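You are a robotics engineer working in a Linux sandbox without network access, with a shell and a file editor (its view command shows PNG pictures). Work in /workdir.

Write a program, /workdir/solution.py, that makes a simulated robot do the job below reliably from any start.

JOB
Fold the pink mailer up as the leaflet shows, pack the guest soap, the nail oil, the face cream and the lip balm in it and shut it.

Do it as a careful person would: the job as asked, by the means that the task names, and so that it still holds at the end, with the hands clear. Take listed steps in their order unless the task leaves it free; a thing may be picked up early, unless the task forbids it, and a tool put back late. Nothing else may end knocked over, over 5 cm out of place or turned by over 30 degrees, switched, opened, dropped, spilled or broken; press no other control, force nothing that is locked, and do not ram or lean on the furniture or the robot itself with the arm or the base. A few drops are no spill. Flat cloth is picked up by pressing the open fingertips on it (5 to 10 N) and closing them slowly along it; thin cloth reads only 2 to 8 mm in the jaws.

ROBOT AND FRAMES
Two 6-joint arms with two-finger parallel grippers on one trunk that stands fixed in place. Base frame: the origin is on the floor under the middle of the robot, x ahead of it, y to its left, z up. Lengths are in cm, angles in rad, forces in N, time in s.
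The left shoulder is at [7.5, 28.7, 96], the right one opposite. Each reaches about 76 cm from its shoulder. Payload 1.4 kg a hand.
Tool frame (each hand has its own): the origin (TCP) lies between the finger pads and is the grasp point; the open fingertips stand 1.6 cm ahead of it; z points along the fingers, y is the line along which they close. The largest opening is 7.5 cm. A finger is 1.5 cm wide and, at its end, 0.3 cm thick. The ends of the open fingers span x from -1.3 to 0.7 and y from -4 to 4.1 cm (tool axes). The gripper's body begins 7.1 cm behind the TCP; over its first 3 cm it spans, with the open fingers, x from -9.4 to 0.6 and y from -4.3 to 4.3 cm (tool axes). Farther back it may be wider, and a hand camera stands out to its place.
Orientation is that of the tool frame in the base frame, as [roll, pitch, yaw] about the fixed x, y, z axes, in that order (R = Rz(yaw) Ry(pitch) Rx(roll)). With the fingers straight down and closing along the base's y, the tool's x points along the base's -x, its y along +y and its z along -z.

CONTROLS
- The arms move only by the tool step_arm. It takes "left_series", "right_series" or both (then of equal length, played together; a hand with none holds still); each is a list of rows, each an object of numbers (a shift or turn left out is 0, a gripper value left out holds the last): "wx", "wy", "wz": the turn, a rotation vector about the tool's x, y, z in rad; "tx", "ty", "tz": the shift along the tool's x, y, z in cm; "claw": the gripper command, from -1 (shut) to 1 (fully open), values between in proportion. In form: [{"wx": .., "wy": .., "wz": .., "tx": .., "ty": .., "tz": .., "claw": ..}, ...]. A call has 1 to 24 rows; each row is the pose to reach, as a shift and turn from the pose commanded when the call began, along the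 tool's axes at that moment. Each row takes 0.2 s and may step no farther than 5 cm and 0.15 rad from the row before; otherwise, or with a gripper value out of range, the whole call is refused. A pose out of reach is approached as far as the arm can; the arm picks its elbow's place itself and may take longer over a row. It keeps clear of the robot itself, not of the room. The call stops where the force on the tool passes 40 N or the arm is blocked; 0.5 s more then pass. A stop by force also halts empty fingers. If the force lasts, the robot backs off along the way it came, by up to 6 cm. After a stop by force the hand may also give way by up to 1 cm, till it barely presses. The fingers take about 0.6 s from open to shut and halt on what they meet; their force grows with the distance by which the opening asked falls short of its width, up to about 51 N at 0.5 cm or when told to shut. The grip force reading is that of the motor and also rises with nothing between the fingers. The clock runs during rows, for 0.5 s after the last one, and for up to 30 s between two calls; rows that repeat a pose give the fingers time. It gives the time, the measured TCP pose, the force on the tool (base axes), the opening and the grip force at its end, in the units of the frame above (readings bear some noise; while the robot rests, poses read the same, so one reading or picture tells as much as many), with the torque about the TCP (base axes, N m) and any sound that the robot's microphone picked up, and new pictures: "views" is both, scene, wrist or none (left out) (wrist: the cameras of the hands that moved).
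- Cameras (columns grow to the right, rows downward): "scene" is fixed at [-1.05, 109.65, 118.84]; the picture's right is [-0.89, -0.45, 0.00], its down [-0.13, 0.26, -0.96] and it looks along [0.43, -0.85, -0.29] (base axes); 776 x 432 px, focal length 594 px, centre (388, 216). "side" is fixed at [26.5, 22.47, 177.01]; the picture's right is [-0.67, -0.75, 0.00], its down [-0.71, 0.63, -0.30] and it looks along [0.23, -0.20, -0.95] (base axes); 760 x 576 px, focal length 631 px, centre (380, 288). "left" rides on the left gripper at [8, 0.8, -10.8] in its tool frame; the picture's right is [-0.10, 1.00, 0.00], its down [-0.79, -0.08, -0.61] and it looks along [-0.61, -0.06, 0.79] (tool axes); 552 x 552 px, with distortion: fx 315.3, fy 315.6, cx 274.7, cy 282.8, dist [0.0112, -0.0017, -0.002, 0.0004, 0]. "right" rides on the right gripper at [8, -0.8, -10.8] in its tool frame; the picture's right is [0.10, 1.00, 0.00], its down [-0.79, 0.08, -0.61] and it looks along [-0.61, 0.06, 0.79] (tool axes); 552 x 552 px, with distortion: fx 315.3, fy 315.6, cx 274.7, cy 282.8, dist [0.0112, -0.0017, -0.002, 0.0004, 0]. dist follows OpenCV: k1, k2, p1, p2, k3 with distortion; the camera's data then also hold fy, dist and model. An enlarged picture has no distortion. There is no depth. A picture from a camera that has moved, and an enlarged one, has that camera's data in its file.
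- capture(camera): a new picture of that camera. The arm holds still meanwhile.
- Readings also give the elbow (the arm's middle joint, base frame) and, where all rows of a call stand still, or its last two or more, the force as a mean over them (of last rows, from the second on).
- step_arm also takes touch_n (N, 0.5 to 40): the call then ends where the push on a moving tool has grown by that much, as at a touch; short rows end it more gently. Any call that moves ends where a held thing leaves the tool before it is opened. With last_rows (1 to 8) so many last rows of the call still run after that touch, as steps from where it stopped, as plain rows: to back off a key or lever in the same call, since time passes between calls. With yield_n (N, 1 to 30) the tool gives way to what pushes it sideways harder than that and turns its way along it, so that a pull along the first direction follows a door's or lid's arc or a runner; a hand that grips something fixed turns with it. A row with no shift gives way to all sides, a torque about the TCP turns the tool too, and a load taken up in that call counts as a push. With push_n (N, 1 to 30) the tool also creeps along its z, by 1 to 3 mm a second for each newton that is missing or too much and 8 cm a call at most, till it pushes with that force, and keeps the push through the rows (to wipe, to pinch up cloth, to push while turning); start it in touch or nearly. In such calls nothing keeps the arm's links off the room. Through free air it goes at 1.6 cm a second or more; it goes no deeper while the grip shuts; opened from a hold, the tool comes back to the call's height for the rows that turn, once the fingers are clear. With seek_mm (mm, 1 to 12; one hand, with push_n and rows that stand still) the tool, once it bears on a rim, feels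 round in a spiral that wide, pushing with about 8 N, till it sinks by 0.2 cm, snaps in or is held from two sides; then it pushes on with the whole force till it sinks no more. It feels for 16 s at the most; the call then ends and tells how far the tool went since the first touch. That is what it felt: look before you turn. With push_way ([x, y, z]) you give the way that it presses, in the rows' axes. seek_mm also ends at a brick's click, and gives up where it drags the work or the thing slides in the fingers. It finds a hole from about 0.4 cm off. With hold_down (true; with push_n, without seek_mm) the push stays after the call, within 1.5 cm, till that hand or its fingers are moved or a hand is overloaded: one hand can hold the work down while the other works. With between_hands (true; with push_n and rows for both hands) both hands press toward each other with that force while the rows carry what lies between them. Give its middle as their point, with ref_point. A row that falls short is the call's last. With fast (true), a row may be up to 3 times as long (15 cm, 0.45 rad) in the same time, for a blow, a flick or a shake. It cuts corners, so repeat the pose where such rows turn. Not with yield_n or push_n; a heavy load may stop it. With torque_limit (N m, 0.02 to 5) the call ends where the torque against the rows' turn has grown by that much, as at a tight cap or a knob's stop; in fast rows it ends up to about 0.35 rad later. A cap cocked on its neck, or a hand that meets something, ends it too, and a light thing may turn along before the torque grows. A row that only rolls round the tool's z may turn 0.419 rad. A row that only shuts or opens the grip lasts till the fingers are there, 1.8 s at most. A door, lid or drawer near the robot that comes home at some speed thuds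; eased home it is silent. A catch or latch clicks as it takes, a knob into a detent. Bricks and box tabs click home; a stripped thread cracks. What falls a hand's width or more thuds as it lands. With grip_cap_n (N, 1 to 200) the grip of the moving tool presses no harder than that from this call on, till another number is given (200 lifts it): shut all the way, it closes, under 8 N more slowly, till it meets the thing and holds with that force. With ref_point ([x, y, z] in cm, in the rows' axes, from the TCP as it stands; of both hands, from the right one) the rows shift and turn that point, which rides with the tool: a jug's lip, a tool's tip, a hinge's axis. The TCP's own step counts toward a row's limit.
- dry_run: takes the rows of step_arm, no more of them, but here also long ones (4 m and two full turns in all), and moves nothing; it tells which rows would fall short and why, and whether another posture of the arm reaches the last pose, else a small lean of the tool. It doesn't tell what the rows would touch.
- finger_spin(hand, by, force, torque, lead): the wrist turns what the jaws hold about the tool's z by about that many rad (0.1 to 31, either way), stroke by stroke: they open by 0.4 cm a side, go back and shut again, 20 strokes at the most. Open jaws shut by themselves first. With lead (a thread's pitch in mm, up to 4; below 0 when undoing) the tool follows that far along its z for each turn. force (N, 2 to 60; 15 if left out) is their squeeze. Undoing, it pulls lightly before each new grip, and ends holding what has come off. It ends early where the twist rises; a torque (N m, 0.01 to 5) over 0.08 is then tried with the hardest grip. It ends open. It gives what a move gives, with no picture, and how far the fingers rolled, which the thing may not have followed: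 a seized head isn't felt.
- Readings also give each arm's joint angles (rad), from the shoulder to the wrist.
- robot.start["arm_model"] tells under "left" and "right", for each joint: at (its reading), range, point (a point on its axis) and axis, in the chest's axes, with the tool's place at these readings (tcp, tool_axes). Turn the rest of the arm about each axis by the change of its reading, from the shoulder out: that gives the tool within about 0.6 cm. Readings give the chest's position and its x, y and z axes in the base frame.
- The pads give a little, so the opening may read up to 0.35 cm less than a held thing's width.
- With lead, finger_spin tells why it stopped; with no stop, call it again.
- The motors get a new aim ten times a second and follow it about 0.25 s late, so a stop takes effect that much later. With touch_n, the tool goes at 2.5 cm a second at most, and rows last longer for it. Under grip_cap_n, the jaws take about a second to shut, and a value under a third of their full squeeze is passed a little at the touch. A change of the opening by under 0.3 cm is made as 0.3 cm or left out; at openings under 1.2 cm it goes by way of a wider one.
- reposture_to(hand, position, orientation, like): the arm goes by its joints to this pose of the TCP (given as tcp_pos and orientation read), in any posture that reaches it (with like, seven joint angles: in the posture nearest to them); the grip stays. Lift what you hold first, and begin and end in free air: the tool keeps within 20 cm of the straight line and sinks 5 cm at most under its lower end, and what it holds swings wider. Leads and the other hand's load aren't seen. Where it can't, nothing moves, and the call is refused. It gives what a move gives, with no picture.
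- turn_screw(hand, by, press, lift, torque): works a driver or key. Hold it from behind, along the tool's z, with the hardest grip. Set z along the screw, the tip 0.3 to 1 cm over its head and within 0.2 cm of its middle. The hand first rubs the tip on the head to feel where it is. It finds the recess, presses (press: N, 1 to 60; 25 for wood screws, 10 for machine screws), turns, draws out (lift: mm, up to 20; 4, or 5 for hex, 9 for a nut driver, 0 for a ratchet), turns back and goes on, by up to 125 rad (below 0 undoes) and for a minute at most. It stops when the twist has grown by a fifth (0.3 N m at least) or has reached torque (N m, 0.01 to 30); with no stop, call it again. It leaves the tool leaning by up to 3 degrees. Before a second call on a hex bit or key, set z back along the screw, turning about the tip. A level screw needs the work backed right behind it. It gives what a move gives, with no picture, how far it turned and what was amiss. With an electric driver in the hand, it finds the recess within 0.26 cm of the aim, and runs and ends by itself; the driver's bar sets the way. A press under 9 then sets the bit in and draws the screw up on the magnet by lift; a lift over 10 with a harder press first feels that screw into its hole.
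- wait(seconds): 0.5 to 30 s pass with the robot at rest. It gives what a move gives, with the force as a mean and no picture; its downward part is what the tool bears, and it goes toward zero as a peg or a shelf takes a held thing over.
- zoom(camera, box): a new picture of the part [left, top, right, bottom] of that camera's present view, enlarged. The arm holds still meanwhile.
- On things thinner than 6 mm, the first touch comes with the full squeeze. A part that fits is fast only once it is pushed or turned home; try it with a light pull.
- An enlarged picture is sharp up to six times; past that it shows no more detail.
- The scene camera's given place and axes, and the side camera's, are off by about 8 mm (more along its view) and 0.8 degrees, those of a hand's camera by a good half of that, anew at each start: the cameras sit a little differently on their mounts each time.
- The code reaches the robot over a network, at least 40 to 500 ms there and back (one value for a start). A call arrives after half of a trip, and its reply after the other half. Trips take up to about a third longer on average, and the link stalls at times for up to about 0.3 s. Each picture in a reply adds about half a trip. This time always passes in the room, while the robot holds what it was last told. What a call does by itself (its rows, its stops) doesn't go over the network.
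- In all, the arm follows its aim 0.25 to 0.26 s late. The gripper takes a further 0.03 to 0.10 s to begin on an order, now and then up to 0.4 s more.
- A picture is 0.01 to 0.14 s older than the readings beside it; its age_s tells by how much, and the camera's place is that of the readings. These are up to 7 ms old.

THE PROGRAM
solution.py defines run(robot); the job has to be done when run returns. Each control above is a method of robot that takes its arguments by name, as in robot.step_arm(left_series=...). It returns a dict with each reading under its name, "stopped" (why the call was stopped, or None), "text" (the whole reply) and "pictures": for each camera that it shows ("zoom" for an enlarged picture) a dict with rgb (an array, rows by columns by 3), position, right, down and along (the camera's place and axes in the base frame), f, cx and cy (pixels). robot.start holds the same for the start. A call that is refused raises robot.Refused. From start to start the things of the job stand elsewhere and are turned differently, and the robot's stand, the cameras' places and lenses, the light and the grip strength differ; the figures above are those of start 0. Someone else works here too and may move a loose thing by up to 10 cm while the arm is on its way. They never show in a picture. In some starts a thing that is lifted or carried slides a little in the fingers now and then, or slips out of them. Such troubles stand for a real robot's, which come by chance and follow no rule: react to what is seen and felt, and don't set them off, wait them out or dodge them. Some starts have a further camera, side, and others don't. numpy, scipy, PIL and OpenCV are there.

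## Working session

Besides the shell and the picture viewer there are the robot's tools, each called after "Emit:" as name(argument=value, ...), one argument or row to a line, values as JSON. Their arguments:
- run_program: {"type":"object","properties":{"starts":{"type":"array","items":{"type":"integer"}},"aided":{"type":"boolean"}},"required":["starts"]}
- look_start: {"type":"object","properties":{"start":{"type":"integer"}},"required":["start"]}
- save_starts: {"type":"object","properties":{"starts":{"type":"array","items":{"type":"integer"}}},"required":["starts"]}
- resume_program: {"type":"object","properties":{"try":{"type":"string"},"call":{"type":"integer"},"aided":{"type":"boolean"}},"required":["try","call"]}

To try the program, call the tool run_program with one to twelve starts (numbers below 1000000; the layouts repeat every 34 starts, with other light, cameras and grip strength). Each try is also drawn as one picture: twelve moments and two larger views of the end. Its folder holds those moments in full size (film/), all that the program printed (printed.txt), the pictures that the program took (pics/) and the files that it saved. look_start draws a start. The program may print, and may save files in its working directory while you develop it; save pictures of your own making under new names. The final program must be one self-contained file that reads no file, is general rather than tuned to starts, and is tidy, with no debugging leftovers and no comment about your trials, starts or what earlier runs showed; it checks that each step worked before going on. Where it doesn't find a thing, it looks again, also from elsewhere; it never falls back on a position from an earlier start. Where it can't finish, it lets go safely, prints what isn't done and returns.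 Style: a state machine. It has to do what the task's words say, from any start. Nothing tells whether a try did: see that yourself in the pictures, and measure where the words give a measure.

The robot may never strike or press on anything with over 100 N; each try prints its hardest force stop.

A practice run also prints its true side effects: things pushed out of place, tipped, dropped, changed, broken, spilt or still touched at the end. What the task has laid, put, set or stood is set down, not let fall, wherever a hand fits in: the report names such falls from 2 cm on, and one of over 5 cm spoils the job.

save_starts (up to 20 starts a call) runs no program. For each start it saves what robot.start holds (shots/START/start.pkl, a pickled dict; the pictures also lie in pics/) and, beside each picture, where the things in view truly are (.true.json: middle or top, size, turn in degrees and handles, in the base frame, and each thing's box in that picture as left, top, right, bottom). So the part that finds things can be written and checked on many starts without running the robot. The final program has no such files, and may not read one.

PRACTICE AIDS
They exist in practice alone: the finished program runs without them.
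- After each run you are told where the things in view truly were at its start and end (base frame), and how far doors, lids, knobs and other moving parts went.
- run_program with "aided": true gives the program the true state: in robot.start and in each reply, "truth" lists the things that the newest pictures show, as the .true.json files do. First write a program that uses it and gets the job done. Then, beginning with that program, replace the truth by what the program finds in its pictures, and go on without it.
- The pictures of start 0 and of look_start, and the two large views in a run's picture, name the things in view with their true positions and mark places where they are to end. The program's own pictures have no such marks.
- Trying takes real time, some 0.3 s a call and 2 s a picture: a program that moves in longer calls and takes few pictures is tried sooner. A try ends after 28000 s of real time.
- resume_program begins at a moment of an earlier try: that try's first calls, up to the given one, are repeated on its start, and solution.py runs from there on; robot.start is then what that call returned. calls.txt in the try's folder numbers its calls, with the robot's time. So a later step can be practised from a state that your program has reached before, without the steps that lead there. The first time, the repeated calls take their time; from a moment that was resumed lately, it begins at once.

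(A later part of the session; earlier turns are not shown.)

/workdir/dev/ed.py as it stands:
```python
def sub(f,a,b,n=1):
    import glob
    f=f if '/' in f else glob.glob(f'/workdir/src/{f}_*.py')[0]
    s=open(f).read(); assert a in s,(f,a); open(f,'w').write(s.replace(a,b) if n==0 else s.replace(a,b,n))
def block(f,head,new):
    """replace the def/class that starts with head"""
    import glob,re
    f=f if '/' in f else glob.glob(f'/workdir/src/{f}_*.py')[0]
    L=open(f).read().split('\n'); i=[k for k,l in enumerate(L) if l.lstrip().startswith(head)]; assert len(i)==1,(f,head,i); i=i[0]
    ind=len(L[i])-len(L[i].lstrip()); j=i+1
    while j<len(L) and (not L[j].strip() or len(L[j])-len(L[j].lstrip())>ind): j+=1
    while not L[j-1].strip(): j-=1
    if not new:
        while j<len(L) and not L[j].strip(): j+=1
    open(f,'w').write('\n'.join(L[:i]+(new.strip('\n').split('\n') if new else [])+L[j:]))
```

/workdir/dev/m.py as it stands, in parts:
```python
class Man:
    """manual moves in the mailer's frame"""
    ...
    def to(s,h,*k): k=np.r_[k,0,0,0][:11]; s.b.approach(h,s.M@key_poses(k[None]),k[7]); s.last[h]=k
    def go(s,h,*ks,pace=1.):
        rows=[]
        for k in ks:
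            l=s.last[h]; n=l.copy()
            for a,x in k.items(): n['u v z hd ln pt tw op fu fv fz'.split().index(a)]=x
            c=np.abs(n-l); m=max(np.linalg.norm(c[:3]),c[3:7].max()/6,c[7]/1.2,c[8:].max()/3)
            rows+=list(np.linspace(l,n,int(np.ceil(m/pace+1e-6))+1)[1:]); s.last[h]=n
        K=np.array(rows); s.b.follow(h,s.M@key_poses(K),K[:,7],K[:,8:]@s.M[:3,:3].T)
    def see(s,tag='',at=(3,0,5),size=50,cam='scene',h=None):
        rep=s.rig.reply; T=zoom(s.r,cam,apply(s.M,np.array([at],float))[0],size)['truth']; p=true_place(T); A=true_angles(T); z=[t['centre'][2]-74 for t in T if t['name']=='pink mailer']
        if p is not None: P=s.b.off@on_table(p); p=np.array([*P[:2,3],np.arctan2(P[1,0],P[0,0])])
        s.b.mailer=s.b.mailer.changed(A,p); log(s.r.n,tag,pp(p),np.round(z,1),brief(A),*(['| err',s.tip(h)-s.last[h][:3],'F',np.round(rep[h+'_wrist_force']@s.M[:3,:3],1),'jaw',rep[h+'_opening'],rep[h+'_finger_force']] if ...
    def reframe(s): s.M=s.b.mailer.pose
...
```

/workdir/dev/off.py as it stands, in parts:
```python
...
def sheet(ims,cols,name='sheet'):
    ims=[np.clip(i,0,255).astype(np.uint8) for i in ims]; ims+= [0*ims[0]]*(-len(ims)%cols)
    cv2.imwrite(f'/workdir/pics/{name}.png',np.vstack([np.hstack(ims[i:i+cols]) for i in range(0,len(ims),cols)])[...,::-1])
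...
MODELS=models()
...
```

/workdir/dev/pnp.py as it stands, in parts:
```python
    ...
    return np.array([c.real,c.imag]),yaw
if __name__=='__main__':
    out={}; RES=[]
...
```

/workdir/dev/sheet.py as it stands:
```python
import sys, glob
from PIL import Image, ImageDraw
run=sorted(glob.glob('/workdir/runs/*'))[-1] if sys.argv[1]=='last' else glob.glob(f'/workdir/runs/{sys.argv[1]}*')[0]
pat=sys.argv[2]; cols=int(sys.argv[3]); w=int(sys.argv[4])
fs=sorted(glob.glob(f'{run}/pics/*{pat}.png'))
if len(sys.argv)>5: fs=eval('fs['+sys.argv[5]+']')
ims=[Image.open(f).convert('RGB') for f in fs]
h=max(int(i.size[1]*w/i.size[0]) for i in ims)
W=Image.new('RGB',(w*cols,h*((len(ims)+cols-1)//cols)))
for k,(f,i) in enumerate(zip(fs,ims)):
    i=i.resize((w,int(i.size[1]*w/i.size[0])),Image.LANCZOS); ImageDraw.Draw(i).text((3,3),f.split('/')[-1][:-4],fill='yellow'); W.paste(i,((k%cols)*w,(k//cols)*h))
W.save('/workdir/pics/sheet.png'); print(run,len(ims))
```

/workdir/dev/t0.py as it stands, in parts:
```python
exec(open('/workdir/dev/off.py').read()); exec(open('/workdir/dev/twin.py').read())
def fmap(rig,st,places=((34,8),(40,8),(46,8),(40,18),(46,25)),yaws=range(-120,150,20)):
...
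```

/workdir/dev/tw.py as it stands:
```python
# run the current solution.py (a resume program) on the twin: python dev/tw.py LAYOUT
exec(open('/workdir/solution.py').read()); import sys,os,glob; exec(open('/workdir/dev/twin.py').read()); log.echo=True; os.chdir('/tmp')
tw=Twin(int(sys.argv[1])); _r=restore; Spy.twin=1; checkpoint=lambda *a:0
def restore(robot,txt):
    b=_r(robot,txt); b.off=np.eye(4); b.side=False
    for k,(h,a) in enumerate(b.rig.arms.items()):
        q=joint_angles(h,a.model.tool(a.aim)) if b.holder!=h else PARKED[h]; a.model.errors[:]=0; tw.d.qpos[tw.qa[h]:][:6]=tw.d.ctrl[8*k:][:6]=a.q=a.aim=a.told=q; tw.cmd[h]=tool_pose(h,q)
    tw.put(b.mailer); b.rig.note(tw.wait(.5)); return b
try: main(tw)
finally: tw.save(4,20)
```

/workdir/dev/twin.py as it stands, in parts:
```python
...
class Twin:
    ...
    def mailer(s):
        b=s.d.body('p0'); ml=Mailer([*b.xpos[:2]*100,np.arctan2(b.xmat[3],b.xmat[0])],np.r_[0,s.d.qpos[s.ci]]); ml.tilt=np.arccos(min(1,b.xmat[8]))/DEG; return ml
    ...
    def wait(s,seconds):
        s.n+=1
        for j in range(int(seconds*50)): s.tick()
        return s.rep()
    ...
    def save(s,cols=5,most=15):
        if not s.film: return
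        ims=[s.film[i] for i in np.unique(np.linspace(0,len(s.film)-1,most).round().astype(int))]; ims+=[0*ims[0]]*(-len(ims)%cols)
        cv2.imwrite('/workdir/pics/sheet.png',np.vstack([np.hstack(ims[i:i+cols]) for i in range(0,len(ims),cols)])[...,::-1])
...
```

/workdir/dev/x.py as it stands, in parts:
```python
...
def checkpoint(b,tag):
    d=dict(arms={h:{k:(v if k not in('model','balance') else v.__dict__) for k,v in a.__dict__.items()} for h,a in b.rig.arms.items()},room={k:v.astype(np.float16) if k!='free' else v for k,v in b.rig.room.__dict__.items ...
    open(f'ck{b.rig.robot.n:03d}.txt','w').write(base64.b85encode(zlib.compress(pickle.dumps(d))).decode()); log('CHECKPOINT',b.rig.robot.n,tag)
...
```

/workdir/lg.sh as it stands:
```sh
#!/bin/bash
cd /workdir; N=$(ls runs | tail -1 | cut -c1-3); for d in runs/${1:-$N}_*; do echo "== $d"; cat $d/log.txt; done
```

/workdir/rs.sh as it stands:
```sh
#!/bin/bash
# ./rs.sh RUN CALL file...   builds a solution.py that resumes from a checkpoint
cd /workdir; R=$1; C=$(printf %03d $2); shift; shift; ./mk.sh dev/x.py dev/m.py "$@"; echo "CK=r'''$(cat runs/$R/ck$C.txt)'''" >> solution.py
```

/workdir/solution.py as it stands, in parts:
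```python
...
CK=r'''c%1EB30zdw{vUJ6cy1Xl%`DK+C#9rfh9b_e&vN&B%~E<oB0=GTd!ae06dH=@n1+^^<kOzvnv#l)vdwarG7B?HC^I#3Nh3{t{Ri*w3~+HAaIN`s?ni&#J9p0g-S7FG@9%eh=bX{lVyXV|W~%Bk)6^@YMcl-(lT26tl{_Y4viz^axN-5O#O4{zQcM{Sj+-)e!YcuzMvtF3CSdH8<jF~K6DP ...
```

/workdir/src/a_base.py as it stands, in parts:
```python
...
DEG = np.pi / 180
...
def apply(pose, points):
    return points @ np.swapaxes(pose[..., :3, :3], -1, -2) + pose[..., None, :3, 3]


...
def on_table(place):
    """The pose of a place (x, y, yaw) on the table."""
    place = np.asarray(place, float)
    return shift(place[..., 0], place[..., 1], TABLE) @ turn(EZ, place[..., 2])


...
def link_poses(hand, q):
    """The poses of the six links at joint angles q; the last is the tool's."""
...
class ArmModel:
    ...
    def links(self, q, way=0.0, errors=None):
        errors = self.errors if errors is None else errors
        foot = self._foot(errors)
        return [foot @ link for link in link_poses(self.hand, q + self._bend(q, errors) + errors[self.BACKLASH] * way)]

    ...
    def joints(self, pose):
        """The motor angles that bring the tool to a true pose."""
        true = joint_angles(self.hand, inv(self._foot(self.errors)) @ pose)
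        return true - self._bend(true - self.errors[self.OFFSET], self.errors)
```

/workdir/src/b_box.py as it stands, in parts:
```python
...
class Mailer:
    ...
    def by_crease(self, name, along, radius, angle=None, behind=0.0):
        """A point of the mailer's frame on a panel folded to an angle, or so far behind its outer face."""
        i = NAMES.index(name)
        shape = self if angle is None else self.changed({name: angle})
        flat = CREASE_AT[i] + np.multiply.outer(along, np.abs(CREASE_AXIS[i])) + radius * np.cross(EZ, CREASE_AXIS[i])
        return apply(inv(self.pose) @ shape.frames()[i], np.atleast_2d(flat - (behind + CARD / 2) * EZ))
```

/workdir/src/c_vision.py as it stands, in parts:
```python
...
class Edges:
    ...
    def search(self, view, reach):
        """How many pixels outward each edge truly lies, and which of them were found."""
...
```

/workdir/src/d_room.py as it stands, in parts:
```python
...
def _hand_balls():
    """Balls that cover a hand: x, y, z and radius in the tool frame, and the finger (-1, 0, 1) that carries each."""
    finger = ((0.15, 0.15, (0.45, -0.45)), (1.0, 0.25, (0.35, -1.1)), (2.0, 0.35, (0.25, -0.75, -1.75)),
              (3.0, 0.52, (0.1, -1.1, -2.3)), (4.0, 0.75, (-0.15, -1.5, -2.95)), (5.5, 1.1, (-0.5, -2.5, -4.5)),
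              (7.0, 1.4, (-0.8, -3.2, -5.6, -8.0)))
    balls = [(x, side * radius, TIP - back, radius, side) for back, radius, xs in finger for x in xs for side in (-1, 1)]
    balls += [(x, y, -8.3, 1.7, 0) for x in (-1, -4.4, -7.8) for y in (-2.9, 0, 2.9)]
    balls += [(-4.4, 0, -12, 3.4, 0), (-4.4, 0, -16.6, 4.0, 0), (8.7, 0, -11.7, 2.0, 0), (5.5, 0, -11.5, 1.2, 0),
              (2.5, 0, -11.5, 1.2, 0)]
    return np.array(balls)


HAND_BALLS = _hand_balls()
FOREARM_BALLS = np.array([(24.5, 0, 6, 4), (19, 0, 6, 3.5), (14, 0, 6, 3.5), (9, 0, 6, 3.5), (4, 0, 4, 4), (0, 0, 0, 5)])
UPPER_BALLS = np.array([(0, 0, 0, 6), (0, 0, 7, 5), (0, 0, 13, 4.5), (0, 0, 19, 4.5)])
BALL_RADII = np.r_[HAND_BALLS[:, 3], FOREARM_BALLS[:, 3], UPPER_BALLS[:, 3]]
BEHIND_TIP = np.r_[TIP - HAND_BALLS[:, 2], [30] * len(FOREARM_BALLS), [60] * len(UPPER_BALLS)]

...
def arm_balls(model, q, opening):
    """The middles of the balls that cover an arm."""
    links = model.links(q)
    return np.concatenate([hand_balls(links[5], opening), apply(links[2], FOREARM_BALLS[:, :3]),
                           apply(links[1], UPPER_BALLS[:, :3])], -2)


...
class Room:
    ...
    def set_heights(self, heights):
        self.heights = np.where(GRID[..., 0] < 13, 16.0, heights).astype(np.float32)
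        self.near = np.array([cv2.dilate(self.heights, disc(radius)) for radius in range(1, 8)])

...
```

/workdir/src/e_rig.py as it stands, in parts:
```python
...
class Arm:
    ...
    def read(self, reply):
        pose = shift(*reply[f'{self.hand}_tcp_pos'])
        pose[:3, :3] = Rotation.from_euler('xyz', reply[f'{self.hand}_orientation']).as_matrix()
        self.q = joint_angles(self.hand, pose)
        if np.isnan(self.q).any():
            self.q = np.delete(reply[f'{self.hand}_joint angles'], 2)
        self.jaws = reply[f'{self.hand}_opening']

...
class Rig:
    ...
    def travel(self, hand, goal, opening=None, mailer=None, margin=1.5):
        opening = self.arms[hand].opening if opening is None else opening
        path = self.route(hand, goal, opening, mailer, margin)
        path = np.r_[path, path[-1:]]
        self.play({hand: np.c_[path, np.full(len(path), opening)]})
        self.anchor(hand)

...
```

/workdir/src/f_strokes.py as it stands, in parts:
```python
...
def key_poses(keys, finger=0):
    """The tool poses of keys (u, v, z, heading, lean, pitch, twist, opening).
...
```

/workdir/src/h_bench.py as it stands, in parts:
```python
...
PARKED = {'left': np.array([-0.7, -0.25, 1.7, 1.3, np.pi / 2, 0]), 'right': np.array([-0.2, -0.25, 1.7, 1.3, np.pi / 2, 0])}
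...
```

Emit:
resume_program(
  try="013_start4",
  call=43,
  aided=true,
)

```text
start 4: the program ran to its end; ended at 208 s after 300 calls; force stops 0; side effects: none; picture: runs/024_start4/film.png
truly, at the start (base frame, cm): pink mailer middle [42.2, 14.6, 74.1], turned -95.0 degrees; guest soap middle [43.9, -30.7, 75.6], turned 105.0 degrees; pink mailer inside top [42.6, 14.6, 74.3], turned -95.0 degrees; nail oil middle [51.5, -20.0, 75.8], turned 105.0 degrees; face cream middle [41.7, -22.2, 75.9], turned 105.0 degrees; lip balm middle [53.7, -28.4, 75.4], turned 105.0 degrees; pink mailer front wall middle [33.7, 15.3, 74.1], turned to 0.0 degrees (shut 90.0, open 0.0); pink mailer right front ear middle [32.9, 3.8, 74.1], turned to -0.0 degrees (shut 90.0, open 0.0); pink mailer right outer wall middle [41.3, 2.4, 74.1], turned to -0.0 degrees (shut 90.0, open 0.0); pink mailer right wall top middle [41.0, -0.9, 74.1], turned to 0.0 degrees (shut 90.0, open 0.0); pink mailer left front ear middle [34.8, 26.7, 74.1], turned to -0.0 degrees (shut 90.0, open 0.0); pink mailer right inner wall middle [40.7, -4.0, 74.1], turned to 0.0 degrees (shut 90.0, open 0.0); pink mailer back wall middle [50.8, 13.9, 74.1], turned to -0.0 degrees (shut 90.0, open 0.0); pink mailer right back ear middle [49.7, 2.5, 74.1], turned to 0.0 degrees (shut 90.0, open 0.0); pink mailer left outer wall middle [43.2, 26.8, 74.1], turned to -0.0 degrees (shut 90.0, open 0.0); pink mailer left wall top middle [43.5, 30.0, 74.1], turned to 0.0 degrees (shut 90.0, open 0.0)
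truly, at the end (base frame, cm): pink mailer middle [42.2, 14.6, 74.1], turned -95.0 degrees; guest soap middle [43.9, -30.7, 75.6], turned 105.0 degrees; pink mailer inside top [42.6, 14.6, 74.3], turned -95.0 degrees; nail oil middle [51.5, -20.0, 75.8], turned 105.0 degrees; face cream middle [41.7, -22.2, 75.9], turned 105.0 degrees; lip balm middle [53.7, -28.4, 75.4], turned 105.0 degrees; pink mailer right inner wall middle [40.7, -4.0, 74.1], turned to 0.0 degrees (shut 90.0, open 0.0); pink mailer right front ear middle [32.9, 3.8, 74.1], turned to -0.0 degrees (shut 90.0, open 0.0); pink mailer right wall top middle [41.0, -0.9, 74.1], turned to 0.0 degrees (shut 90.0, open 0.0); pink mailer right outer wall middle [41.3, 2.4, 74.1], turned to -0.0 degrees (shut 90.0, open 0.0); pink mailer right back ear middle [49.7, 2.5, 74.1], turned to 0.0 degrees (shut 90.0, open 0.0); pink mailer front wall middle [33.7, 15.3, 74.1], turned to 0.0 degrees (shut 90.0, open 0.0); gift goods board middle [47.7, -25.3, 74.3], turned 105.0 degrees; pink mailer back wall middle [50.8, 13.9, 74.1], turned to -0.0 degrees (shut 90.0, open 0.0); pink mailer right lid wing middle [58.4, 2.9, 74.1], turned to 0.0 degrees (shut 90.0, open 0.0); pink mailer left front ear middle [34.8, 26.7, 74.1], turned to -0.0 degrees (shut 90.0, open 0.0)
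truly, parts that move: pink mailer front wall turns from 90 (shut) to 0 (open) degrees: 0 at the start, 0 to 0 on the way, 0 at the end; pink mailer right front ear turns from 90 (shut) to 0 (open) degrees: -0 at the start, -0 to -0 on the way, -0 at the end; pink mailer right outer wall turns from 90 (shut) to 0 (open) degrees: -0 at the start, -0 to -0 on the way, -0 at the end; pink mailer right wall top turns from 90 (shut) to 0 (open) degrees: 0 at the start, 0 to 0 on the way, 0 at the end; pink mailer left front ear turns from 90 (shut) to 0 (open) degrees: -0 at the start, -0 to -0 on the way, -0 at the end; pink mailer right inner wall turns from 90 (shut) to 0 (open) degrees: 0 at the start, 0 to 0 on the way, 0 at the end; pink mailer back wall turns from 90 (shut) to 0 (open) degrees: -0 at the start, -0 to -0 on the way, -0 at the end; pink mailer right back ear turns from 90 (shut) to 0 (open) degrees: 0 at the start, 0 to 0 on the way, 0 at the end
```

```bash
cd /workdir && ./lg.sh
```

```text
== runs/024_start4
280
right hand would fall short: row 8, 9, 10, 11, 12, 13, 14, 15, 16, 17, 18, 19, 20, 21, 22, 23, 24 (row 8: the arm would meet the other arm; short by 0.5 cm and 0.017 rad; no clear posture reaches the last pose from here; it does with the tool turned by [0.367, 0.244, 0.279] rad about the base axes)
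right hand would fall short: row 14, 15, 16, 17, 18, 19, 20, 21, 22, 23, 24 (row 14: the arm would meet the other arm; short by 1.4 cm and 0.14 rad; no clear posture reaches the last pose from here)
right hand would fall short: row 17, 18, 19, 20, 21, 22, 23, 24 (row 17: the arm would meet the other arm; short by 0.6 cm and 0.017 rad; no clear posture reaches the last pose from here; it does with the tool turned by [0.332, 0.401, 0.052] rad about the base axes)
```

```bash
cd /workdir && cp runs/024_start4/D.pkl dev/guard.pkl && cat > dev/g1.py <<'E'
exec(open('/workdir/dev/off.py').read()); import re,collections
D=pickle.load(open('/workdir/dev/guard.pkl','rb')); S=[]
print(collections.Counter(re.sub(r'[\d.]+','',(re.search(r'\(row \d+: ([^;]*)',d[-1]) or [0,d[-1][:40]])[1]) for d in D))
for s,h,qa,oa,Q,ob,t in D:
    m=re.search(r'\(row (\d+): the arm would meet the other arm',t)
    if m and int(m[1])>5: k=int(m[1])-1; S.append((s,h,qa,oa,Q[k-1:k+1],ob))
    elif m: print('early',m[1],end=';')
for m in MODELS.values(): m.errors[:]=0
def kind(i): n=len(HAND_BALLS); return 'fing' if i<n and HAND_BALLS[i,4] else f'h{i-n}' if i<n else f'f{i-n}'
if __name__=='__main__':
  R=collections.defaultdict(list)
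  for s,h,qa,oa,Q,ob in S:
    A=arm_balls(MODELS[s],qa,oa); B=arm_balls(MODELS[h],Q.mean(0),ob); d=cdist(A,B)-BALL_RADII-BALL_RADII[:,None]; i,j=np.unravel_index(d.argmin(),d.shape)
    R[tuple(sorted((kind(i),kind(j))))].append(round(d.min(),1))
  print(); print('; '.join(f"{k[0]},{k[1]} {len(v)}: {min(v)}..{max(v)}" for k,v in sorted(R.items()))); print(np.percentile(sum(R.values(),[]),[0,5,25,50,75,95,100]))
E
python dev/g1.py
```

```text
Counter({'the arm would meet the other arm': 173, 'every row is in reach': 94, "the arm would meet the robot's body": 11, 'joint  at its end ( is at the shoulder)': 2})

f0,f0 1: 5.6..5.6; f0,fing 10: 0.3..4.8; f0,h-12 1: 1.6..1.6; f0,h-14 1: 1.7..1.7; f0,h-3 1: 4.0..4.0; f0,h-4 2: -0.8..0.7; f0,h-6 3: 1.2..2.9; f1,fing 2: -0.2..1.1; f1,h-8 2: 0.6..0.9; f4,h-6 1: 4.6..4.6; f6,fing 1: 0.4..0.4; fing,fing 24: -2.3..4.9; fing,h-1 1: -0.6..-0.6; fing,h-11 2: -1.7..-1.1; fing,h-12 6: -1.4..2.4; fing,h-14 12: -1.8..6.5; fing,h-2 2: -1.2..-0.3; fing,h-3 2: 1.5..3.1; fing,h-4 23: -1.1..6.1; fing,h-5 13: -2.7..1.2; fing,h-6 14: -2.1..4.5; fing,h-7 7: -2.8..1.4; fing,h-8 15: -1.3..5.6; fing,h-9 5: -2.0..1.7; h-11,h-8 2: -1.3..-0.3; h-12,h-6 1: -1.9..-1.9; h-14,h-14 1: -1.3..-1.3; h-14,h-6 1: -1.7..-1.7; h-14,h-7 1: 1.0..1.0; h-14,h-8 1: -0.4..-0.4; h-2,h-5 1: -0.9..-0.9; h-2,h-6 1: -2.1..-2.1; h-3,h-4 2: 1.0..5.0; h-3,h-5 1: -3.3..-3.3; h-3,h-6 3: 2.1..5.7; h-4,h-6 3: 2.5..5.0; h-5,h-6 1: 2.0..2.0; h-6,h-6 1: -0.6..-0.6; h-6,h-8 1: 2.6..2.6; h-8,h-8 1: -0.2..-0.2
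[-3.3  -2.04 -1.2   0.3   2.2   5.34  6.5 ]
```

```bash
cd /workdir && cat > dev/g2.py <<'E'
__name__='x'; exec(open('/workdir/dev/g1.py').read())
from scipy.optimize import least_squares
def geo(h,q,o): L=link_poses(h,q); return arm_balls(MODELS[h],q,o),L
G=[(geo(s,qa,oa),geo(h,Q.mean(0),ob)) for s,h,qa,oa,Q,ob in S]; n=len(HAND_BALLS)
def gaps(x,full=False):
    ex=x[1:9].reshape(2,4); rad=np.r_[BALL_RADII,ex[:,3]].copy(); rad[n-14:n-5]+=x[9]; rad[n-5]+=x[10]; rad[n-4]+=x[11]; rad[n-3]+=x[12]; rad[n-2:n]+=x[13]; rad[n]+=x[14]; rad[n+1:n+4]+=x[15]; out=[]
    for (A,La),(B,Lb) in G:
        d=cdist(np.r_[A,apply(La[3],ex[:,:3])],np.r_[B,apply(Lb[3],ex[:,:3])])-rad-rad[:,None]; i,j=np.unravel_index(d.argmin(),d.shape); out.append((d.min()-x[0],kind(i),kind(j)))
    return out if full else np.array([o[0] for o in out])
x0=np.r_[0,6,0,-7.4,3.5,5,0,-2,3,np.zeros(7)]
r=least_squares(lambda x:np.r_[gaps(x),.2*(x-x0)],x0,loss='soft_l1',f_scale=.5); print(r.x)
R=collections.defaultdict(list)
for g,a,b in gaps(r.x,True): R[tuple(sorted((a,b)))].append(round(g+r.x[0],1))
print('; '.join(f"{k[0]},{k[1]} {len(v)}: {min(v)}..{max(v)}" for k,v in sorted(R.items()))); print(np.percentile(sum(R.values(),[]),[0,5,25,50,75,95,100]))
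E
python dev/g2.py
```

```text
Counter({'the arm would meet the other arm': 173, 'every row is in reach': 94, "the arm would meet the robot's body": 11, 'joint  at its end ( is at the shoulder)': 2})
[-0.95  6.42 -0.44 -7.72  4.16  7.52  0.64 -3.07  2.07 -0.59 -1.41 -1.28 -0.95 -0.4   1.55  0.8 ]
f0,f0 1: -1.9..-1.9; f0,f10 18: -1.9..-0.4; f0,f11 8: -1.4..-0.3; f0,fing 11: -1.2..0.1; f0,h-4 1: -1.1..-1.1; f0,h-6 1: 0.2..0.2; f1,f10 6: -1.5..-0.8; f1,fing 2: -1.0..0.3; f10,f10 16: -2.3..-0.1; f10,f11 2: -1.8..-1.3; f10,f2 4: -1.8..-0.6; f10,f3 2: 1.7..3.3; f10,f5 1: 2.7..2.7; f10,f8 1: -1.2..-1.2; f10,fing 38: -1.6..0.4; f10,h-14 1: -0.7..-0.7; f10,h-2 2: -1.0..-0.9; f10,h-3 6: -1.4..-0.1; f10,h-4 2: -1.1..-0.7; f10,h-6 1: -0.8..-0.8; f10,h-7 2: -0.6..0.8; f10,h-8 1: -1.1..-1.1; f11,fing 5: -1.6..-0.4; f11,h-3 1: -0.9..-0.9; fing,fing 18: -2.3..-0.0; fing,h-11 1: -1.1..-1.1; fing,h-14 2: -1.2..-0.7; fing,h-2 1: -0.8..-0.8; fing,h-5 4: -1.3..-0.0; fing,h-6 3: -1.5..-1.2; fing,h-7 4: -2.2..-0.3; fing,h-8 2: -1.4..-0.7; fing,h-9 3: -1.4..-0.8; h-2,h-6 1: -1.1..-1.1; h-3,h-5 1: -0.9..-0.9
[-2.3 -1.9 -1.3 -1.  -0.6  0.1  3.3]
```

```bash
cd /workdir && python - <<'E'
exec(open('dev/ed.py').read())
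sub('d',"balls += [(x, y, -8.3, 1.7, 0) for x in (-1, -4.4, -7.8) for y in (-2.9, 0, 2.9)]","balls += [(x, y, -8.3, 1.5, 0) for x in (-1, -4.4, -7.8) for y in (-2.9, 0, 2.9)]")
sub('d',"""    balls += [(-4.4, 0, -12, 3.4, 0), (-4.4, 0, -16.6, 4.0, 0), (8.7, 0, -11.7, 2.0, 0), (5.5, 0, -11.5, 1.2, 0),
              (2.5, 0, -11.5, 1.2, 0)]""","""    balls += [(-4.4, 0, -12, 3.0, 0), (-4.4, 0, -16.6, 3.3, 0), (8.7, 0, -11.7, 1.7, 0), (5.5, 0, -11.5, 1.0, 0),
              (2.5, 0, -11.5, 1.0, 0)]""")
sub('d',"FOREARM_BALLS = np.array([(24.5, 0, 6, 4), (19, 0, 6, 3.5), (14, 0, 6, 3.5), (9, 0, 6, 3.5), (4, 0, 4, 4), (0, 0, 0, 5)])",
"WRIST_BALLS = np.array([(6.4, 0, -7.5, 3.9), (6, 0, -2.5, 2.8)])\nFOREARM_BALLS = np.array([(24.5, 0, 6, 5), (19, 0, 6, 4), (14, 0, 5.5, 4.5), (9, 0, 5, 5.5), (4, 0, 3, 6), (0, 0, 0, 6.5)])")
sub('d',"HAND_BALLS[:, 3], FOREARM_BALLS[:, 3]","HAND_BALLS[:, 3], WRIST_BALLS[:, 3], FOREARM_BALLS[:, 3]")
sub('d',"[30] * len(FOREARM_BALLS)","[30] * (len(WRIST_BALLS) + len(FOREARM_BALLS))")
sub('d',"""apply(links[2], FOREARM_BALLS[:, :3]),
                           apply(links[1], UPPER_BALLS[:, :3])], -2)""","""apply(links[3], WRIST_BALLS[:, :3]),
                           apply(links[2], FOREARM_BALLS[:, :3]), apply(links[1], UPPER_BALLS[:, :3])], -2)""")
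E
python - <<'E'
__name__='x'; exec(open('/workdir/dev/g1.py').read())
for s,h,qa,oa,Q,ob,t in D:
    m=re.search(r"\(row (\d+): the arm would meet the robot",t)
    if m: B=arm_balls(MODELS[h],Q[int(m[1])-1],ob)[BEHIND_TIP<=30][:-3]; i=(B[:,0]-BALL_RADII[:len(B)]).argmin(); print(m[1],h,kind(i),B[i],BALL_RADII[i])
E
./rs.sh 013_start4 43 dev/f3.py; python dev/tw.py 4 2>&1 | tail -3
```

```text
Counter({'the arm would meet the other arm': 173, 'every row is in reach': 94, "the arm would meet the robot's body": 11, 'joint  at its end ( is at the shoulder)': 2})
3 right h-3 [ 13.79 -32.22  97.56] 1.7
3 right h-3 [ 13.81 -17.38  97.41] 1.7
3 right f0 [ -2.05   6.52 109.02] 3.9
3 right f2 [  0.66  -1.78 116.58] 5.0
3 right h-3 [ 11.74 -29.31  94.81] 1.7
3 left h-3 [15.46 39.92 84.5 ] 1.7
3 right fing [ 16.15 -21.22  84.78] 0.15
3 right f4 [  9.08 -29.73 117.77] 4.5
4 right f4 [  5.78 -30.12 120.6 ] 4.5
3 right f4 [ -1.83 -28.5  118.  ] 4.5
3 left h-3 [14.85 29.13 85.62] 1.7
  File "<string>", line 835, in clearance
  File "<string>", line 680, in gaps
IndexError: index 7 is out of bounds for axis 0 with size 7
```

Emit:
resume_program(
  try="013_start4",
  call=43,
  aided=true,
)

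```text
start 4: the program ran to its end; ended at 78 s after 0 calls; force stops 0; side effects: none; picture: runs/025_start4/film.png
truly, at the start (base frame, cm): pink mailer middle [42.2, 14.6, 74.1], turned -95.0 degrees; guest soap middle [43.9, -30.7, 75.6], turned 105.0 degrees; pink mailer inside top [42.6, 14.6, 74.3], turned -95.0 degrees; nail oil middle [51.5, -20.0, 75.8], turned 105.0 degrees; face cream middle [41.7, -22.2, 75.9], turned 105.0 degrees; lip balm middle [53.7, -28.4, 75.4], turned 105.0 degrees; pink mailer front wall middle [33.7, 15.3, 74.1], turned to 0.0 degrees (shut 90.0, open 0.0); pink mailer right front ear middle [32.9, 3.8, 74.1], turned to -0.0 degrees (shut 90.0, open 0.0); pink mailer right outer wall middle [41.3, 2.4, 74.1], turned to -0.0 degrees (shut 90.0, open 0.0); pink mailer right wall top middle [41.0, -0.9, 74.1], turned to 0.0 degrees (shut 90.0, open 0.0); pink mailer left front ear middle [34.8, 26.7, 74.1], turned to -0.0 degrees (shut 90.0, open 0.0); pink mailer right inner wall middle [40.7, -4.0, 74.1], turned to 0.0 degrees (shut 90.0, open 0.0); pink mailer back wall middle [50.8, 13.9, 74.1], turned to -0.0 degrees (shut 90.0, open 0.0); pink mailer right back ear middle [49.7, 2.5, 74.1], turned to 0.0 degrees (shut 90.0, open 0.0); pink mailer left outer wall middle [43.2, 26.8, 74.1], turned to -0.0 degrees (shut 90.0, open 0.0); pink mailer left wall top middle [43.5, 30.0, 74.1], turned to 0.0 degrees (shut 90.0, open 0.0)
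truly, at the end (base frame, cm): pink mailer middle [42.2, 14.6, 74.1], turned -95.0 degrees; guest soap middle [43.9, -30.7, 75.6], turned 105.0 degrees; pink mailer inside top [42.6, 14.6, 74.3], turned -95.0 degrees; nail oil middle [51.5, -20.0, 75.8], turned 105.0 degrees; face cream middle [41.7, -22.2, 75.9], turned 105.0 degrees; lip balm middle [53.7, -28.4, 75.4], turned 105.0 degrees; pink mailer front wall middle [33.7, 15.3, 74.1], turned to 0.0 degrees (shut 90.0, open 0.0); pink mailer left front ear middle [34.8, 26.7, 74.1], turned to -0.0 degrees (shut 90.0, open 0.0); pink mailer right front ear middle [32.9, 3.8, 74.1], turned to -0.0 degrees (shut 90.0, open 0.0); pink mailer left outer wall middle [43.2, 26.8, 74.1], turned to -0.0 degrees (shut 90.0, open 0.0); pink mailer left wall top middle [43.5, 30.0, 74.1], turned to 0.0 degrees (shut 90.0, open 0.0); pink mailer right outer wall middle [41.3, 2.4, 74.1], turned to -0.0 degrees (shut 90.0, open 0.0); pink mailer left inner wall middle [43.7, 33.2, 74.1], turned to 0.0 degrees (shut 90.0, open 0.0); pink mailer right wall top middle [41.0, -0.9, 74.1], turned to 0.0 degrees (shut 90.0, open 0.0); pink mailer back wall middle [50.8, 13.9, 74.1], turned to -0.0 degrees (shut 90.0, open 0.0); pink mailer left back ear middle [51.6, 25.4, 74.1], turned to 0.0 degrees (shut 90.0, open 0.0)
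truly, parts that move: pink mailer front wall turns from 90 (shut) to 0 (open) degrees: 0 at the start, 0 to 0 on the way, 0 at the end; pink mailer right front ear turns from 90 (shut) to 0 (open) degrees: -0 at the start, -0 to -0 on the way, -0 at the end; pink mailer right outer wall turns from 90 (shut) to 0 (open) degrees: -0 at the start, -0 to -0 on the way, -0 at the end; pink mailer right wall top turns from 90 (shut) to 0 (open) degrees: 0 at the start, 0 to 0 on the way, 0 at the end; pink mailer left front ear turns from 90 (shut) to 0 (open) degrees: -0 at the start, -0 to -0 on the way, -0 at the end; pink mailer right inner wall turns from 90 (shut) to 0 (open) degrees: 0 at the start, 0 to 0 on the way, 0 at the end; pink mailer back wall turns from 90 (shut) to 0 (open) degrees: -0 at the start, -0 to -0 on the way, -0 at the end; pink mailer right back ear turns from 90 (shut) to 0 (open) degrees: 0 at the start, 0 to 0 on the way, 0 at the end
5)
                     ~~~~~~~~~~~~~~^^^^^^^
  File "solution.py", line 680, in gaps
    under = self.near[(np.ceil(BALL_RADII).astype(int), *grid_cells(balls))]
            ~~~~~~~~~^^^^^^^^^^^^^^^^^^^^^^^^^^^^^^^^^^^^^^^^^^^^^^^^^^^^^^^
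IndexError: index 7 is out of bounds for axis 0 with size 7
```

```bash
cd /workdir && ./lg.sh; python dev/sheet.py last zoom 4 380
```

```text
== runs/025_start4
Traceback (most recent call last):
  File "solution.py", line 1428, in run
    try: main(robot)
         ~~~~^^^^^^^
  File "solution.py", line 1462, in main
    rig.travel(h,PARKED[h],R.choice([0,7.5]),margin=5); q=poses(s,[28,-5,82],[45,15,86]); q=q[rig.clearance(s,q,WIDE)>6]; rig.travel(s,q[0],R.choice([0,7.5]),margin=5)
    ~~~~~~~~~~^^^^^^^^^^^^^^^^^^^^^^^^^^^^^^^^^^^^^^^^
  File "solution.py", line 873, in travel
    path = self.route(hand, goal, opening, mailer, margin)
  File "solution.py", line 844, in route
    end_poses, end_gaps = arm.model.tool(ends), self.clearance(hand, ends, opening, mailer)
                                                ~~~~~~~~~~~~~~^^^^^^^^^^^^^^^^^^^^^^^^^^^^^
  File "solution.py", line 835, in clearance
    gap = np.minimum(self.room.gaps(balls).min(-1), gap_between(balls, self.arms[OTHER[hand]].balls()) - 1.5)
                     ~~~~~~~~~~~~~~^^^^^^^
  File "solution.py", line 680, in gaps
    under = self.near[(np.ceil(BALL_RADII).astype(int), *grid_cells(balls))]
            ~~~~~~~~~^^^^^^^^^^^^^^^^^^^^^^^^^^^^^^^^^^^^^^^^^^^^^^^^^^^^^^^
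IndexError: index 7 is out of bounds for axis 0 with size 7
Traceback (most recent call last):
  File "/workdir/dev/sheet.py", line 8, in <module>
    h=max(int(i.size[1]*w/i.size[0]) for i in ims)
ValueError: max() iterable argument is empty
```

```bash
cd /workdir && sed -i 's/for radius in range(1, 8)\])/for radius in range(1, 9)])/' src/d_room.py && cat > dev/f4.py <<'E'
def main(robot):
    b=restore(robot,CK); m=Man(b); rig=b.rig; L,R='left','right'
    m.to(L,8,3,3,-90,0,0,0,7); b.holder=L
    m.go(L,D(z=.2),D(fz=-5),D(fu=-3.5),D(u=1.5),D(fu=0),D(fz=-15),pace=.6); m.see('dragged',h=L); m.reframe(); checkpoint(b,'dragged')
    m.to(R,-13,-3,3,90,25,-20,0,0); m.go(R,D(z=-1.5),D(u=-11.2))
    m.see('under',h=R)
    for a in (15,50,90,120,145):
        p=b.mailer.by_crease('front',3,4.6,a,.3)[0]; m.go(R,D(u=p[0],z=p[2]),pace=.5); m.see(a,(-7,0,2),25,h=R)
    rig.wait(5); m.go(R,D(u=-6,z=4.6),D(u=-10),D(z=8)); m.see('rest',(-7,0,2),25); checkpoint(b,'front')
    m.go(L,D(fz=0),D(z=4)); b.holder=None; rig.travel(L,PARKED[L],mailer=b.mailer); m.reframe()
    a=b.mailer['front']; p=b.mailer.by_crease('front',-3,3.2,a,-.1)[0]
    m.to(R,p[0]-2.5,-3,8,90,25,-20,0,5); m.go(R,D(u=p[0],z=p[2]),D(op=0),D(),D()); m.see('pinched',h=R); checkpoint(b,'pinched')
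    for z in (2,4,8,14,22): m.go(R,D(z=p[2]+z,u=p[0]+z*.4)); m.see(z,(3,0,8),60,h=R)
E
./rs.sh 013_start4 43 dev/f4.py; python dev/tw.py 4 2>&1 | tail -3
```

```text
32 8 (41.45 14.45 -2.3) [6.9] front=53 back=-3 lid=1 tuck=3 lo=-4 lt=-1 ro=-4 rt=-1 | err [-0.12 -0.13 -0.13] F [0. 0. 0.] jaw 0.1813956145674067 0
34 14 (43.56 14.33 -2.3) [11.9] front=44 back=-5 tuck=2 lo=-4 lt=-1 ro=-4 rt=-1 | err [-0.14 -0.14 -0.3 ] F [0. 0. 0.] jaw 0.18137639283491158 0
36 22 (46.09 14.22 -2.4) [18.7] front=30 back=-7 lid=-3 lo=-3 ro=-3 | err [-0.13 -0.12 -0.33] F [0. 0. 0.] jaw 0.1812473018422757 0
```

Emit:
resume_program(
  try="013_start4",
  call=43,
  aided=true,
)

```text
start 4: the program ran to its end; ended at 146 s after 39 calls; force stops 0; side effects: none; picture: runs/026_start4/film.png
truly, at the start (base frame, cm): pink mailer middle [42.2, 14.6, 74.1], turned -95.0 degrees; guest soap middle [43.9, -30.7, 75.6], turned 105.0 degrees; pink mailer inside top [42.6, 14.6, 74.3], turned -95.0 degrees; nail oil middle [51.5, -20.0, 75.8], turned 105.0 degrees; face cream middle [41.7, -22.2, 75.9], turned 105.0 degrees; lip balm middle [53.7, -28.4, 75.4], turned 105.0 degrees; pink mailer front wall middle [33.7, 15.3, 74.1], turned to 0.0 degrees (shut 90.0, open 0.0); pink mailer right front ear middle [32.9, 3.8, 74.1], turned to -0.0 degrees (shut 90.0, open 0.0); pink mailer right outer wall middle [41.3, 2.4, 74.1], turned to -0.0 degrees (shut 90.0, open 0.0); pink mailer right wall top middle [41.0, -0.9, 74.1], turned to 0.0 degrees (shut 90.0, open 0.0); pink mailer left front ear middle [34.8, 26.7, 74.1], turned to -0.0 degrees (shut 90.0, open 0.0); pink mailer right inner wall middle [40.7, -4.0, 74.1], turned to 0.0 degrees (shut 90.0,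 open 0.0); pink mailer back wall middle [50.8, 13.9, 74.1], turned to -0.0 degrees (shut 90.0, open 0.0); pink mailer right back ear middle [49.7, 2.5, 74.1], turned to 0.0 degrees (shut 90.0, open 0.0); pink mailer left outer wall middle [43.2, 26.8, 74.1], turned to -0.0 degrees (shut 90.0, open 0.0); pink mailer left wall top middle [43.5, 30.0, 74.1], turned to 0.0 degrees (shut 90.0, open 0.0)
truly, at the end (base frame, cm): pink mailer middle [36.9, 15.5, 74.2], turned -94.0 degrees; guest soap middle [43.9, -30.7, 75.6], turned 105.0 degrees; pink mailer inside top [37.3, 15.4, 74.3], turned -94.0 degrees; nail oil middle [51.5, -20.0, 75.8], turned 105.0 degrees; face cream middle [41.7, -22.2, 75.9], turned 105.0 degrees; lip balm middle [53.7, -28.4, 75.4], turned 105.0 degrees; pink mailer right outer wall middle [36.1, 3.2, 74.2], turned to 0.0 degrees (shut 90.0, open 0.0); pink mailer back wall middle [45.5, 14.9, 74.2], turned to 0.2 degrees (shut 90.0, open 0.0); pink mailer front wall middle [28.4, 16.0, 74.1], turned to -1.4 degrees (shut 90.0, open 0.0); pink mailer right back ear middle [44.6, 3.5, 74.2], turned to 0.0 degrees (shut 90.0, open 0.0); pink mailer right wall top middle [35.9, 0.0, 74.2], turned to 0.0 degrees (shut 90.0, open 0.0); pink mailer right front ear middle [27.8, 4.6, 74.1], turned to 0.0 degrees (shut 90.0, open 0.0); pink mailer right inner wall middle [35.7, -3.2, 74.2], turned to 0.0 degrees (shut 90.0, open 0.0); pink mailer left outer wall middle [37.7, 27.7, 74.2], turned to -0.0 degrees (shut 90.0, open 0.0); pink mailer lid middle [53.9, 14.4, 74.2], turned to 0.5 degrees (shut 90.0, open 0.0); pink mailer left back ear middle [46.1, 26.4, 74.2], turned to 0.0 degrees (shut 90.0, open 0.0)
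truly, parts that move: pink mailer front wall turns from 90 (shut) to 0 (open) degrees: 0 at the start, -1.4 to 0 on the way, -1.4 at the end; pink mailer right front ear turns from 90 (shut) to 0 (open) degrees: -0 at the start, -0 to -0 on the way, 0 at the end; pink mailer right outer wall turns from 90 (shut) to 0 (open) degrees: -0 at the start, -0 to -0 on the way, 0 at the end; pink mailer right wall top turns from 90 (shut) to 0 (open) degrees: 0 at the start, 0 to 0 on the way, 0 at the end; pink mailer left front ear turns from 90 (shut) to 0 (open) degrees: -0 at the start, -0 to -0 on the way, 0 at the end; pink mailer right inner wall turns from 90 (shut) to 0 (open) degrees: 0 at the start, 0 to 0 on the way, 0 at the end; pink mailer back wall turns from 90 (shut) to 0 (open) degrees: -0 at the start, -0 to 0.2 on the way, 0.2 at the end; pink mailer right back ear turns from 90 (shut) to 0 (open) degrees: 0 at the start, 0 to 0 on the way, 0 at the end
```

```bash
cd /workdir && ./lg.sh; python dev/sheet.py last zoom 4 380
```

```text
== runs/026_start4
6 dragged (37.21 15.28 -4.7) [0.1]  | err [-0.05 -0.17 -0.27] F [ 2.6 -2.2 19.3] jaw 6.97 0.1
CHECKPOINT 6 dragged
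   [call 7 ] right hand out of reach, approached as far as the arm can: row 20 (row 20: the arm would meet the robot's body; short by 1.1 cm and 0.017 rad)
   [call 9 ] right hand out of reach, approached as far as the arm can: row 1 (row 1: the arm would meet the robot's body; short by 1.4 cm and 0.017 rad)
10 under (37.21 15.28 -4.7) [0.1]  | err [-2.2   0.16  3.95] F [-0.2 -0.7 -0.2] jaw 0.0 42.1
12 15 (37.21 15.28 -4.7) [0.1]  | err [-2.54  0.11  3.66] F [-0.9 -0.2 -1.1] jaw 0.0 42.6
14 50 (37.21 15.28 -4.7) [0.1]  | err [-2.31  0.11  3.81] F [-0.5  0.1 -1.1] jaw 0.0 42.3
   [call 15 ] right hand out of reach, approached as far as the arm can: row 4 (row 4: the arm would meet the other arm; short by 0.6 cm and 0.0 rad)
16 90 (37.21 15.28 -4.7) [0.1]  | err [-3.36  0.16  3.34] F [ 0.7  0.5 -1.4] jaw 0.0 42.5
18 120 (37.21 15.30 -4.7) [0.1]  | err [-3.36 -0.03  3.62] F [-1.6 -1.9 -0.1] jaw 0.0 42.7
20 145 (37.21 15.30 -4.7) [0.1]  | err [-3.33  0.01  3.64] F [-1.5 -3.7 -0.3] jaw 0.0 41.9
   [call 22 ] right hand out of reach, approached as far as the arm can: row 12 (row 12: the arm would meet the other arm; short by 0.9 cm and 0.0 rad)
23 rest (37.21 15.34 -4.7) [0.1] 
CHECKPOINT 23 front
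29 pinched (35.91 15.56 -3.9) [0.2] front=-1 | err [-0.39  0.16  0.19] F [-0.1 -0.4  0.9] jaw 0.0 39.8
CHECKPOINT 29 pinched
31 2 (35.93 15.52 -4.0) [0.2] front=-1 | err [-0.21 -0.11 -0.31] F [-0.8 -0.8 -1.1] jaw 0.0 40.0
33 4 (35.93 15.52 -4.0) [0.2] front=-1 | err [-0.11 -0.08 -0.31] F [-0.   0.6 -1.5] jaw 0.0 39.9
35 8 (35.93 15.52 -4.0) [0.2] front=-1 | err [-0.04 -0.15 -0.32] F [-0.8 -0.3 -2.4] jaw 0.0 40.3
37 14 (35.93 15.52 -4.0) [0.2] front=-1 | err [-0.05 -0.17 -0.42] F [-0.2 -0.6 -0.8] jaw 0.0 40.0
39 22 (35.93 15.52 -4.0) [0.2] front=-1 | err [-0.03 -0.11 -0.01] F [-0.5 -3.4 -1.6] jaw 0.0 40.0
/workdir/runs/026_start4 14
```

```bash
cd /workdir && ls runs/026_start4/film runs/026_start4/pics | head -40; python - <<'E'
from PIL import Image; import glob
a=Image.open('/workdir/shots/4/pics/000_scene.png'); fs=sorted(glob.glob('/workdir/runs/026_start4/film/*.png')); ims=[a]+[Image.open(f) for f in (fs[7],fs[-1],fs[-2])]
W=Image.new('RGB',(1400,900))
for k,i in enumerate(ims): i.thumbnail((700,450)); W.paste(i,(k%2*700,k//2*450))
W.save('/workdir/pics/sheet.png')
E
```

```text
runs/026_start4/film:
00_77s.png
01_83s.png
02_88s.png
03_94s.png
04_96s.png
05_102s.png
06_109s.png
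07_118s.png
08_130s.png
09_137s.png
10_146s.png
11_146s.png

runs/026_start4/pics:
056_right.json
056_right.png
064_scene.json
064_scene.png
065_zoom.json
065_zoom.png
070_zoom.json
070_zoom.png
072_zoom.json
072_zoom.png
074_zoom.json
074_zoom.png
077_zoom.json
077_zoom.png
079_zoom.json
079_zoom.png
081_zoom.json
081_zoom.png
085_zoom.json
085_zoom.png
092_zoom.json
092_zoom.png
095_zoom.json
095_zoom.png
097_zoom.json
```

View /workdir/pics/sheet.png

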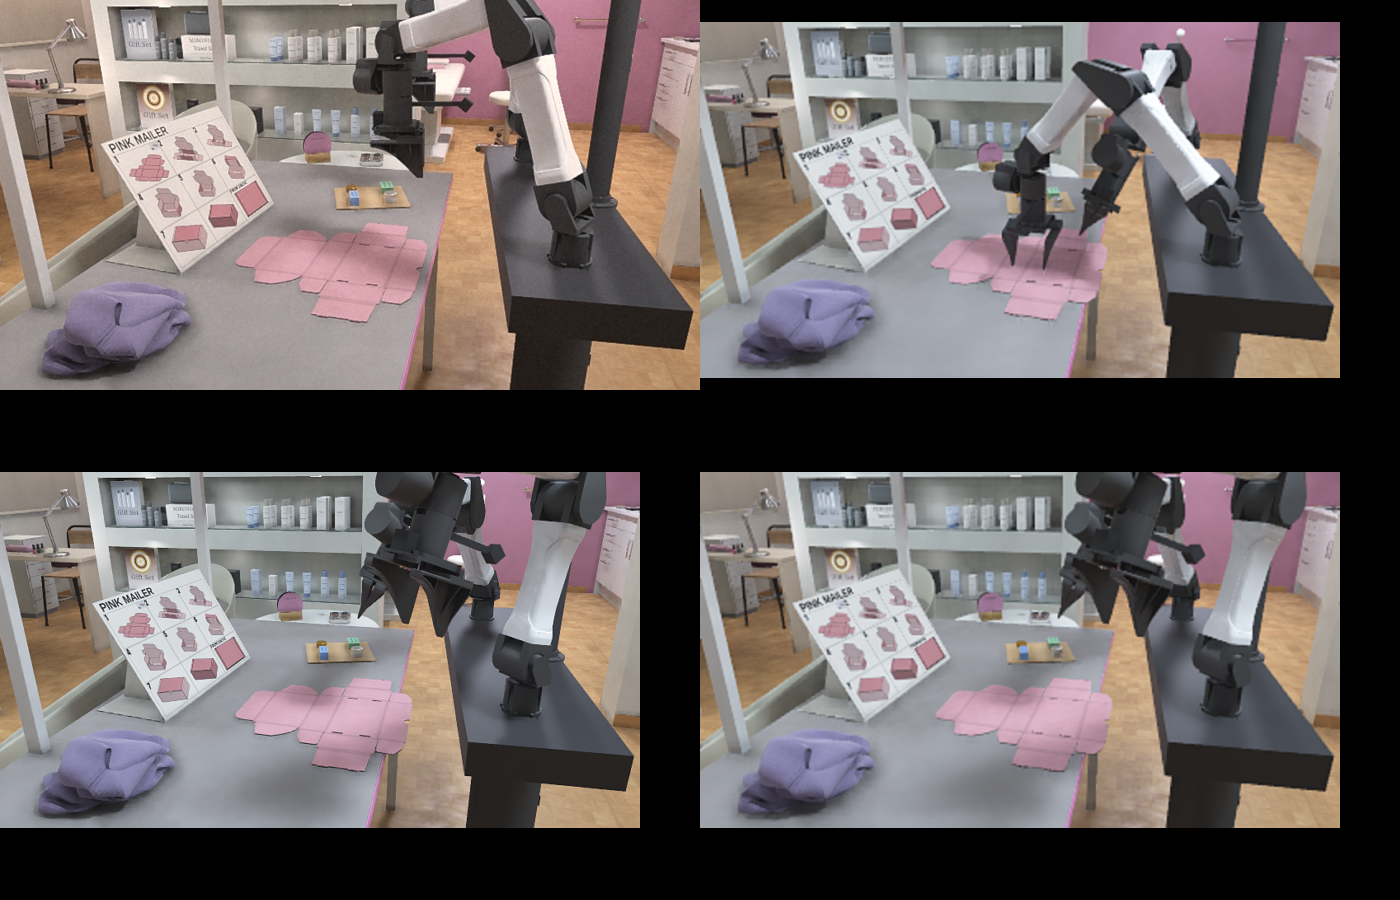

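```bash
cd /workdir && python - <<'E'
exec(open('/workdir/dev/off.py').read())
M=on_table([37.21,15.28,-4.7*DEG]); m=MODELS['right']; m.errors[:]=0
B=arm_balls(m,m.joints(M@key_poses(np.array([-13,-3,4,90,25,-20,0,0.]))),0); i=np.argsort(B[:,0]-BALL_RADII); print(np.c_[B,BALL_RADII][i][:16])
import json
print(open('/workdir/runs/026_start4/calls.txt').read()[-600:])
E
```

```text
[[  6.46 -28.05  96.     6.  ]
 [  7.52 -23.61 101.3    5.  ]
 [  8.43 -19.8  105.85   4.5 ]
 [ 10.46 -11.29 115.99   6.5 ]
 [  9.34 -15.99 110.39   4.5 ]
 [ 11.59  -6.52 114.98   6.  ]
 [ 12.71  -1.85 112.55   5.5 ]
 [ 13.56   1.74 109.14   4.5 ]
 [ 15.26   8.86 101.59   5.  ]
 [ 14.42   5.32 105.72   4.  ]
 [ 16.    11.92  94.86   3.3 ]
 [ 17.34  17.59  97.51   3.9 ]
 [ 16.77  15.18 101.87   2.8 ]
 [ 17.95  13.33  90.95   3.  ]
 [ 16.67  17.92  87.62   1.5 ]
 [ 16.9   14.69  86.57   1.5 ]]
tep_arm
51 102.2 s reposture_to
52 103.0 s step_arm
53 103.1 s zoom
54 104.4 s step_arm
55 104.6 s zoom
56 106.9 s step_arm
57 107.0 s zoom
58 108.5 s step_arm
59 108.7 s zoom
60 110.8 s step_arm
61 110.9 s zoom
62 112.3 s step_arm
63 112.4 s zoom
64 118.1 s wait
65 121.2 s step_arm
66 121.3 s zoom
67 124.2 s step_arm
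68 129.6 s step_arm
69 130.7 s step_arm
70 131.6 s reposture_to
71 135.9 s step_arm
72 136.0 s zoom
73 137.3 s step_arm
74 137.5 s zoom
75 138.8 s step_arm
76 138.9 s zoom
77 140.6 s step_arm
78 140.8 s zoom
79 142.9 s step_arm
80 143.0 s zoom
81 145.5 s step_arm
82 145.7 s zoom
```

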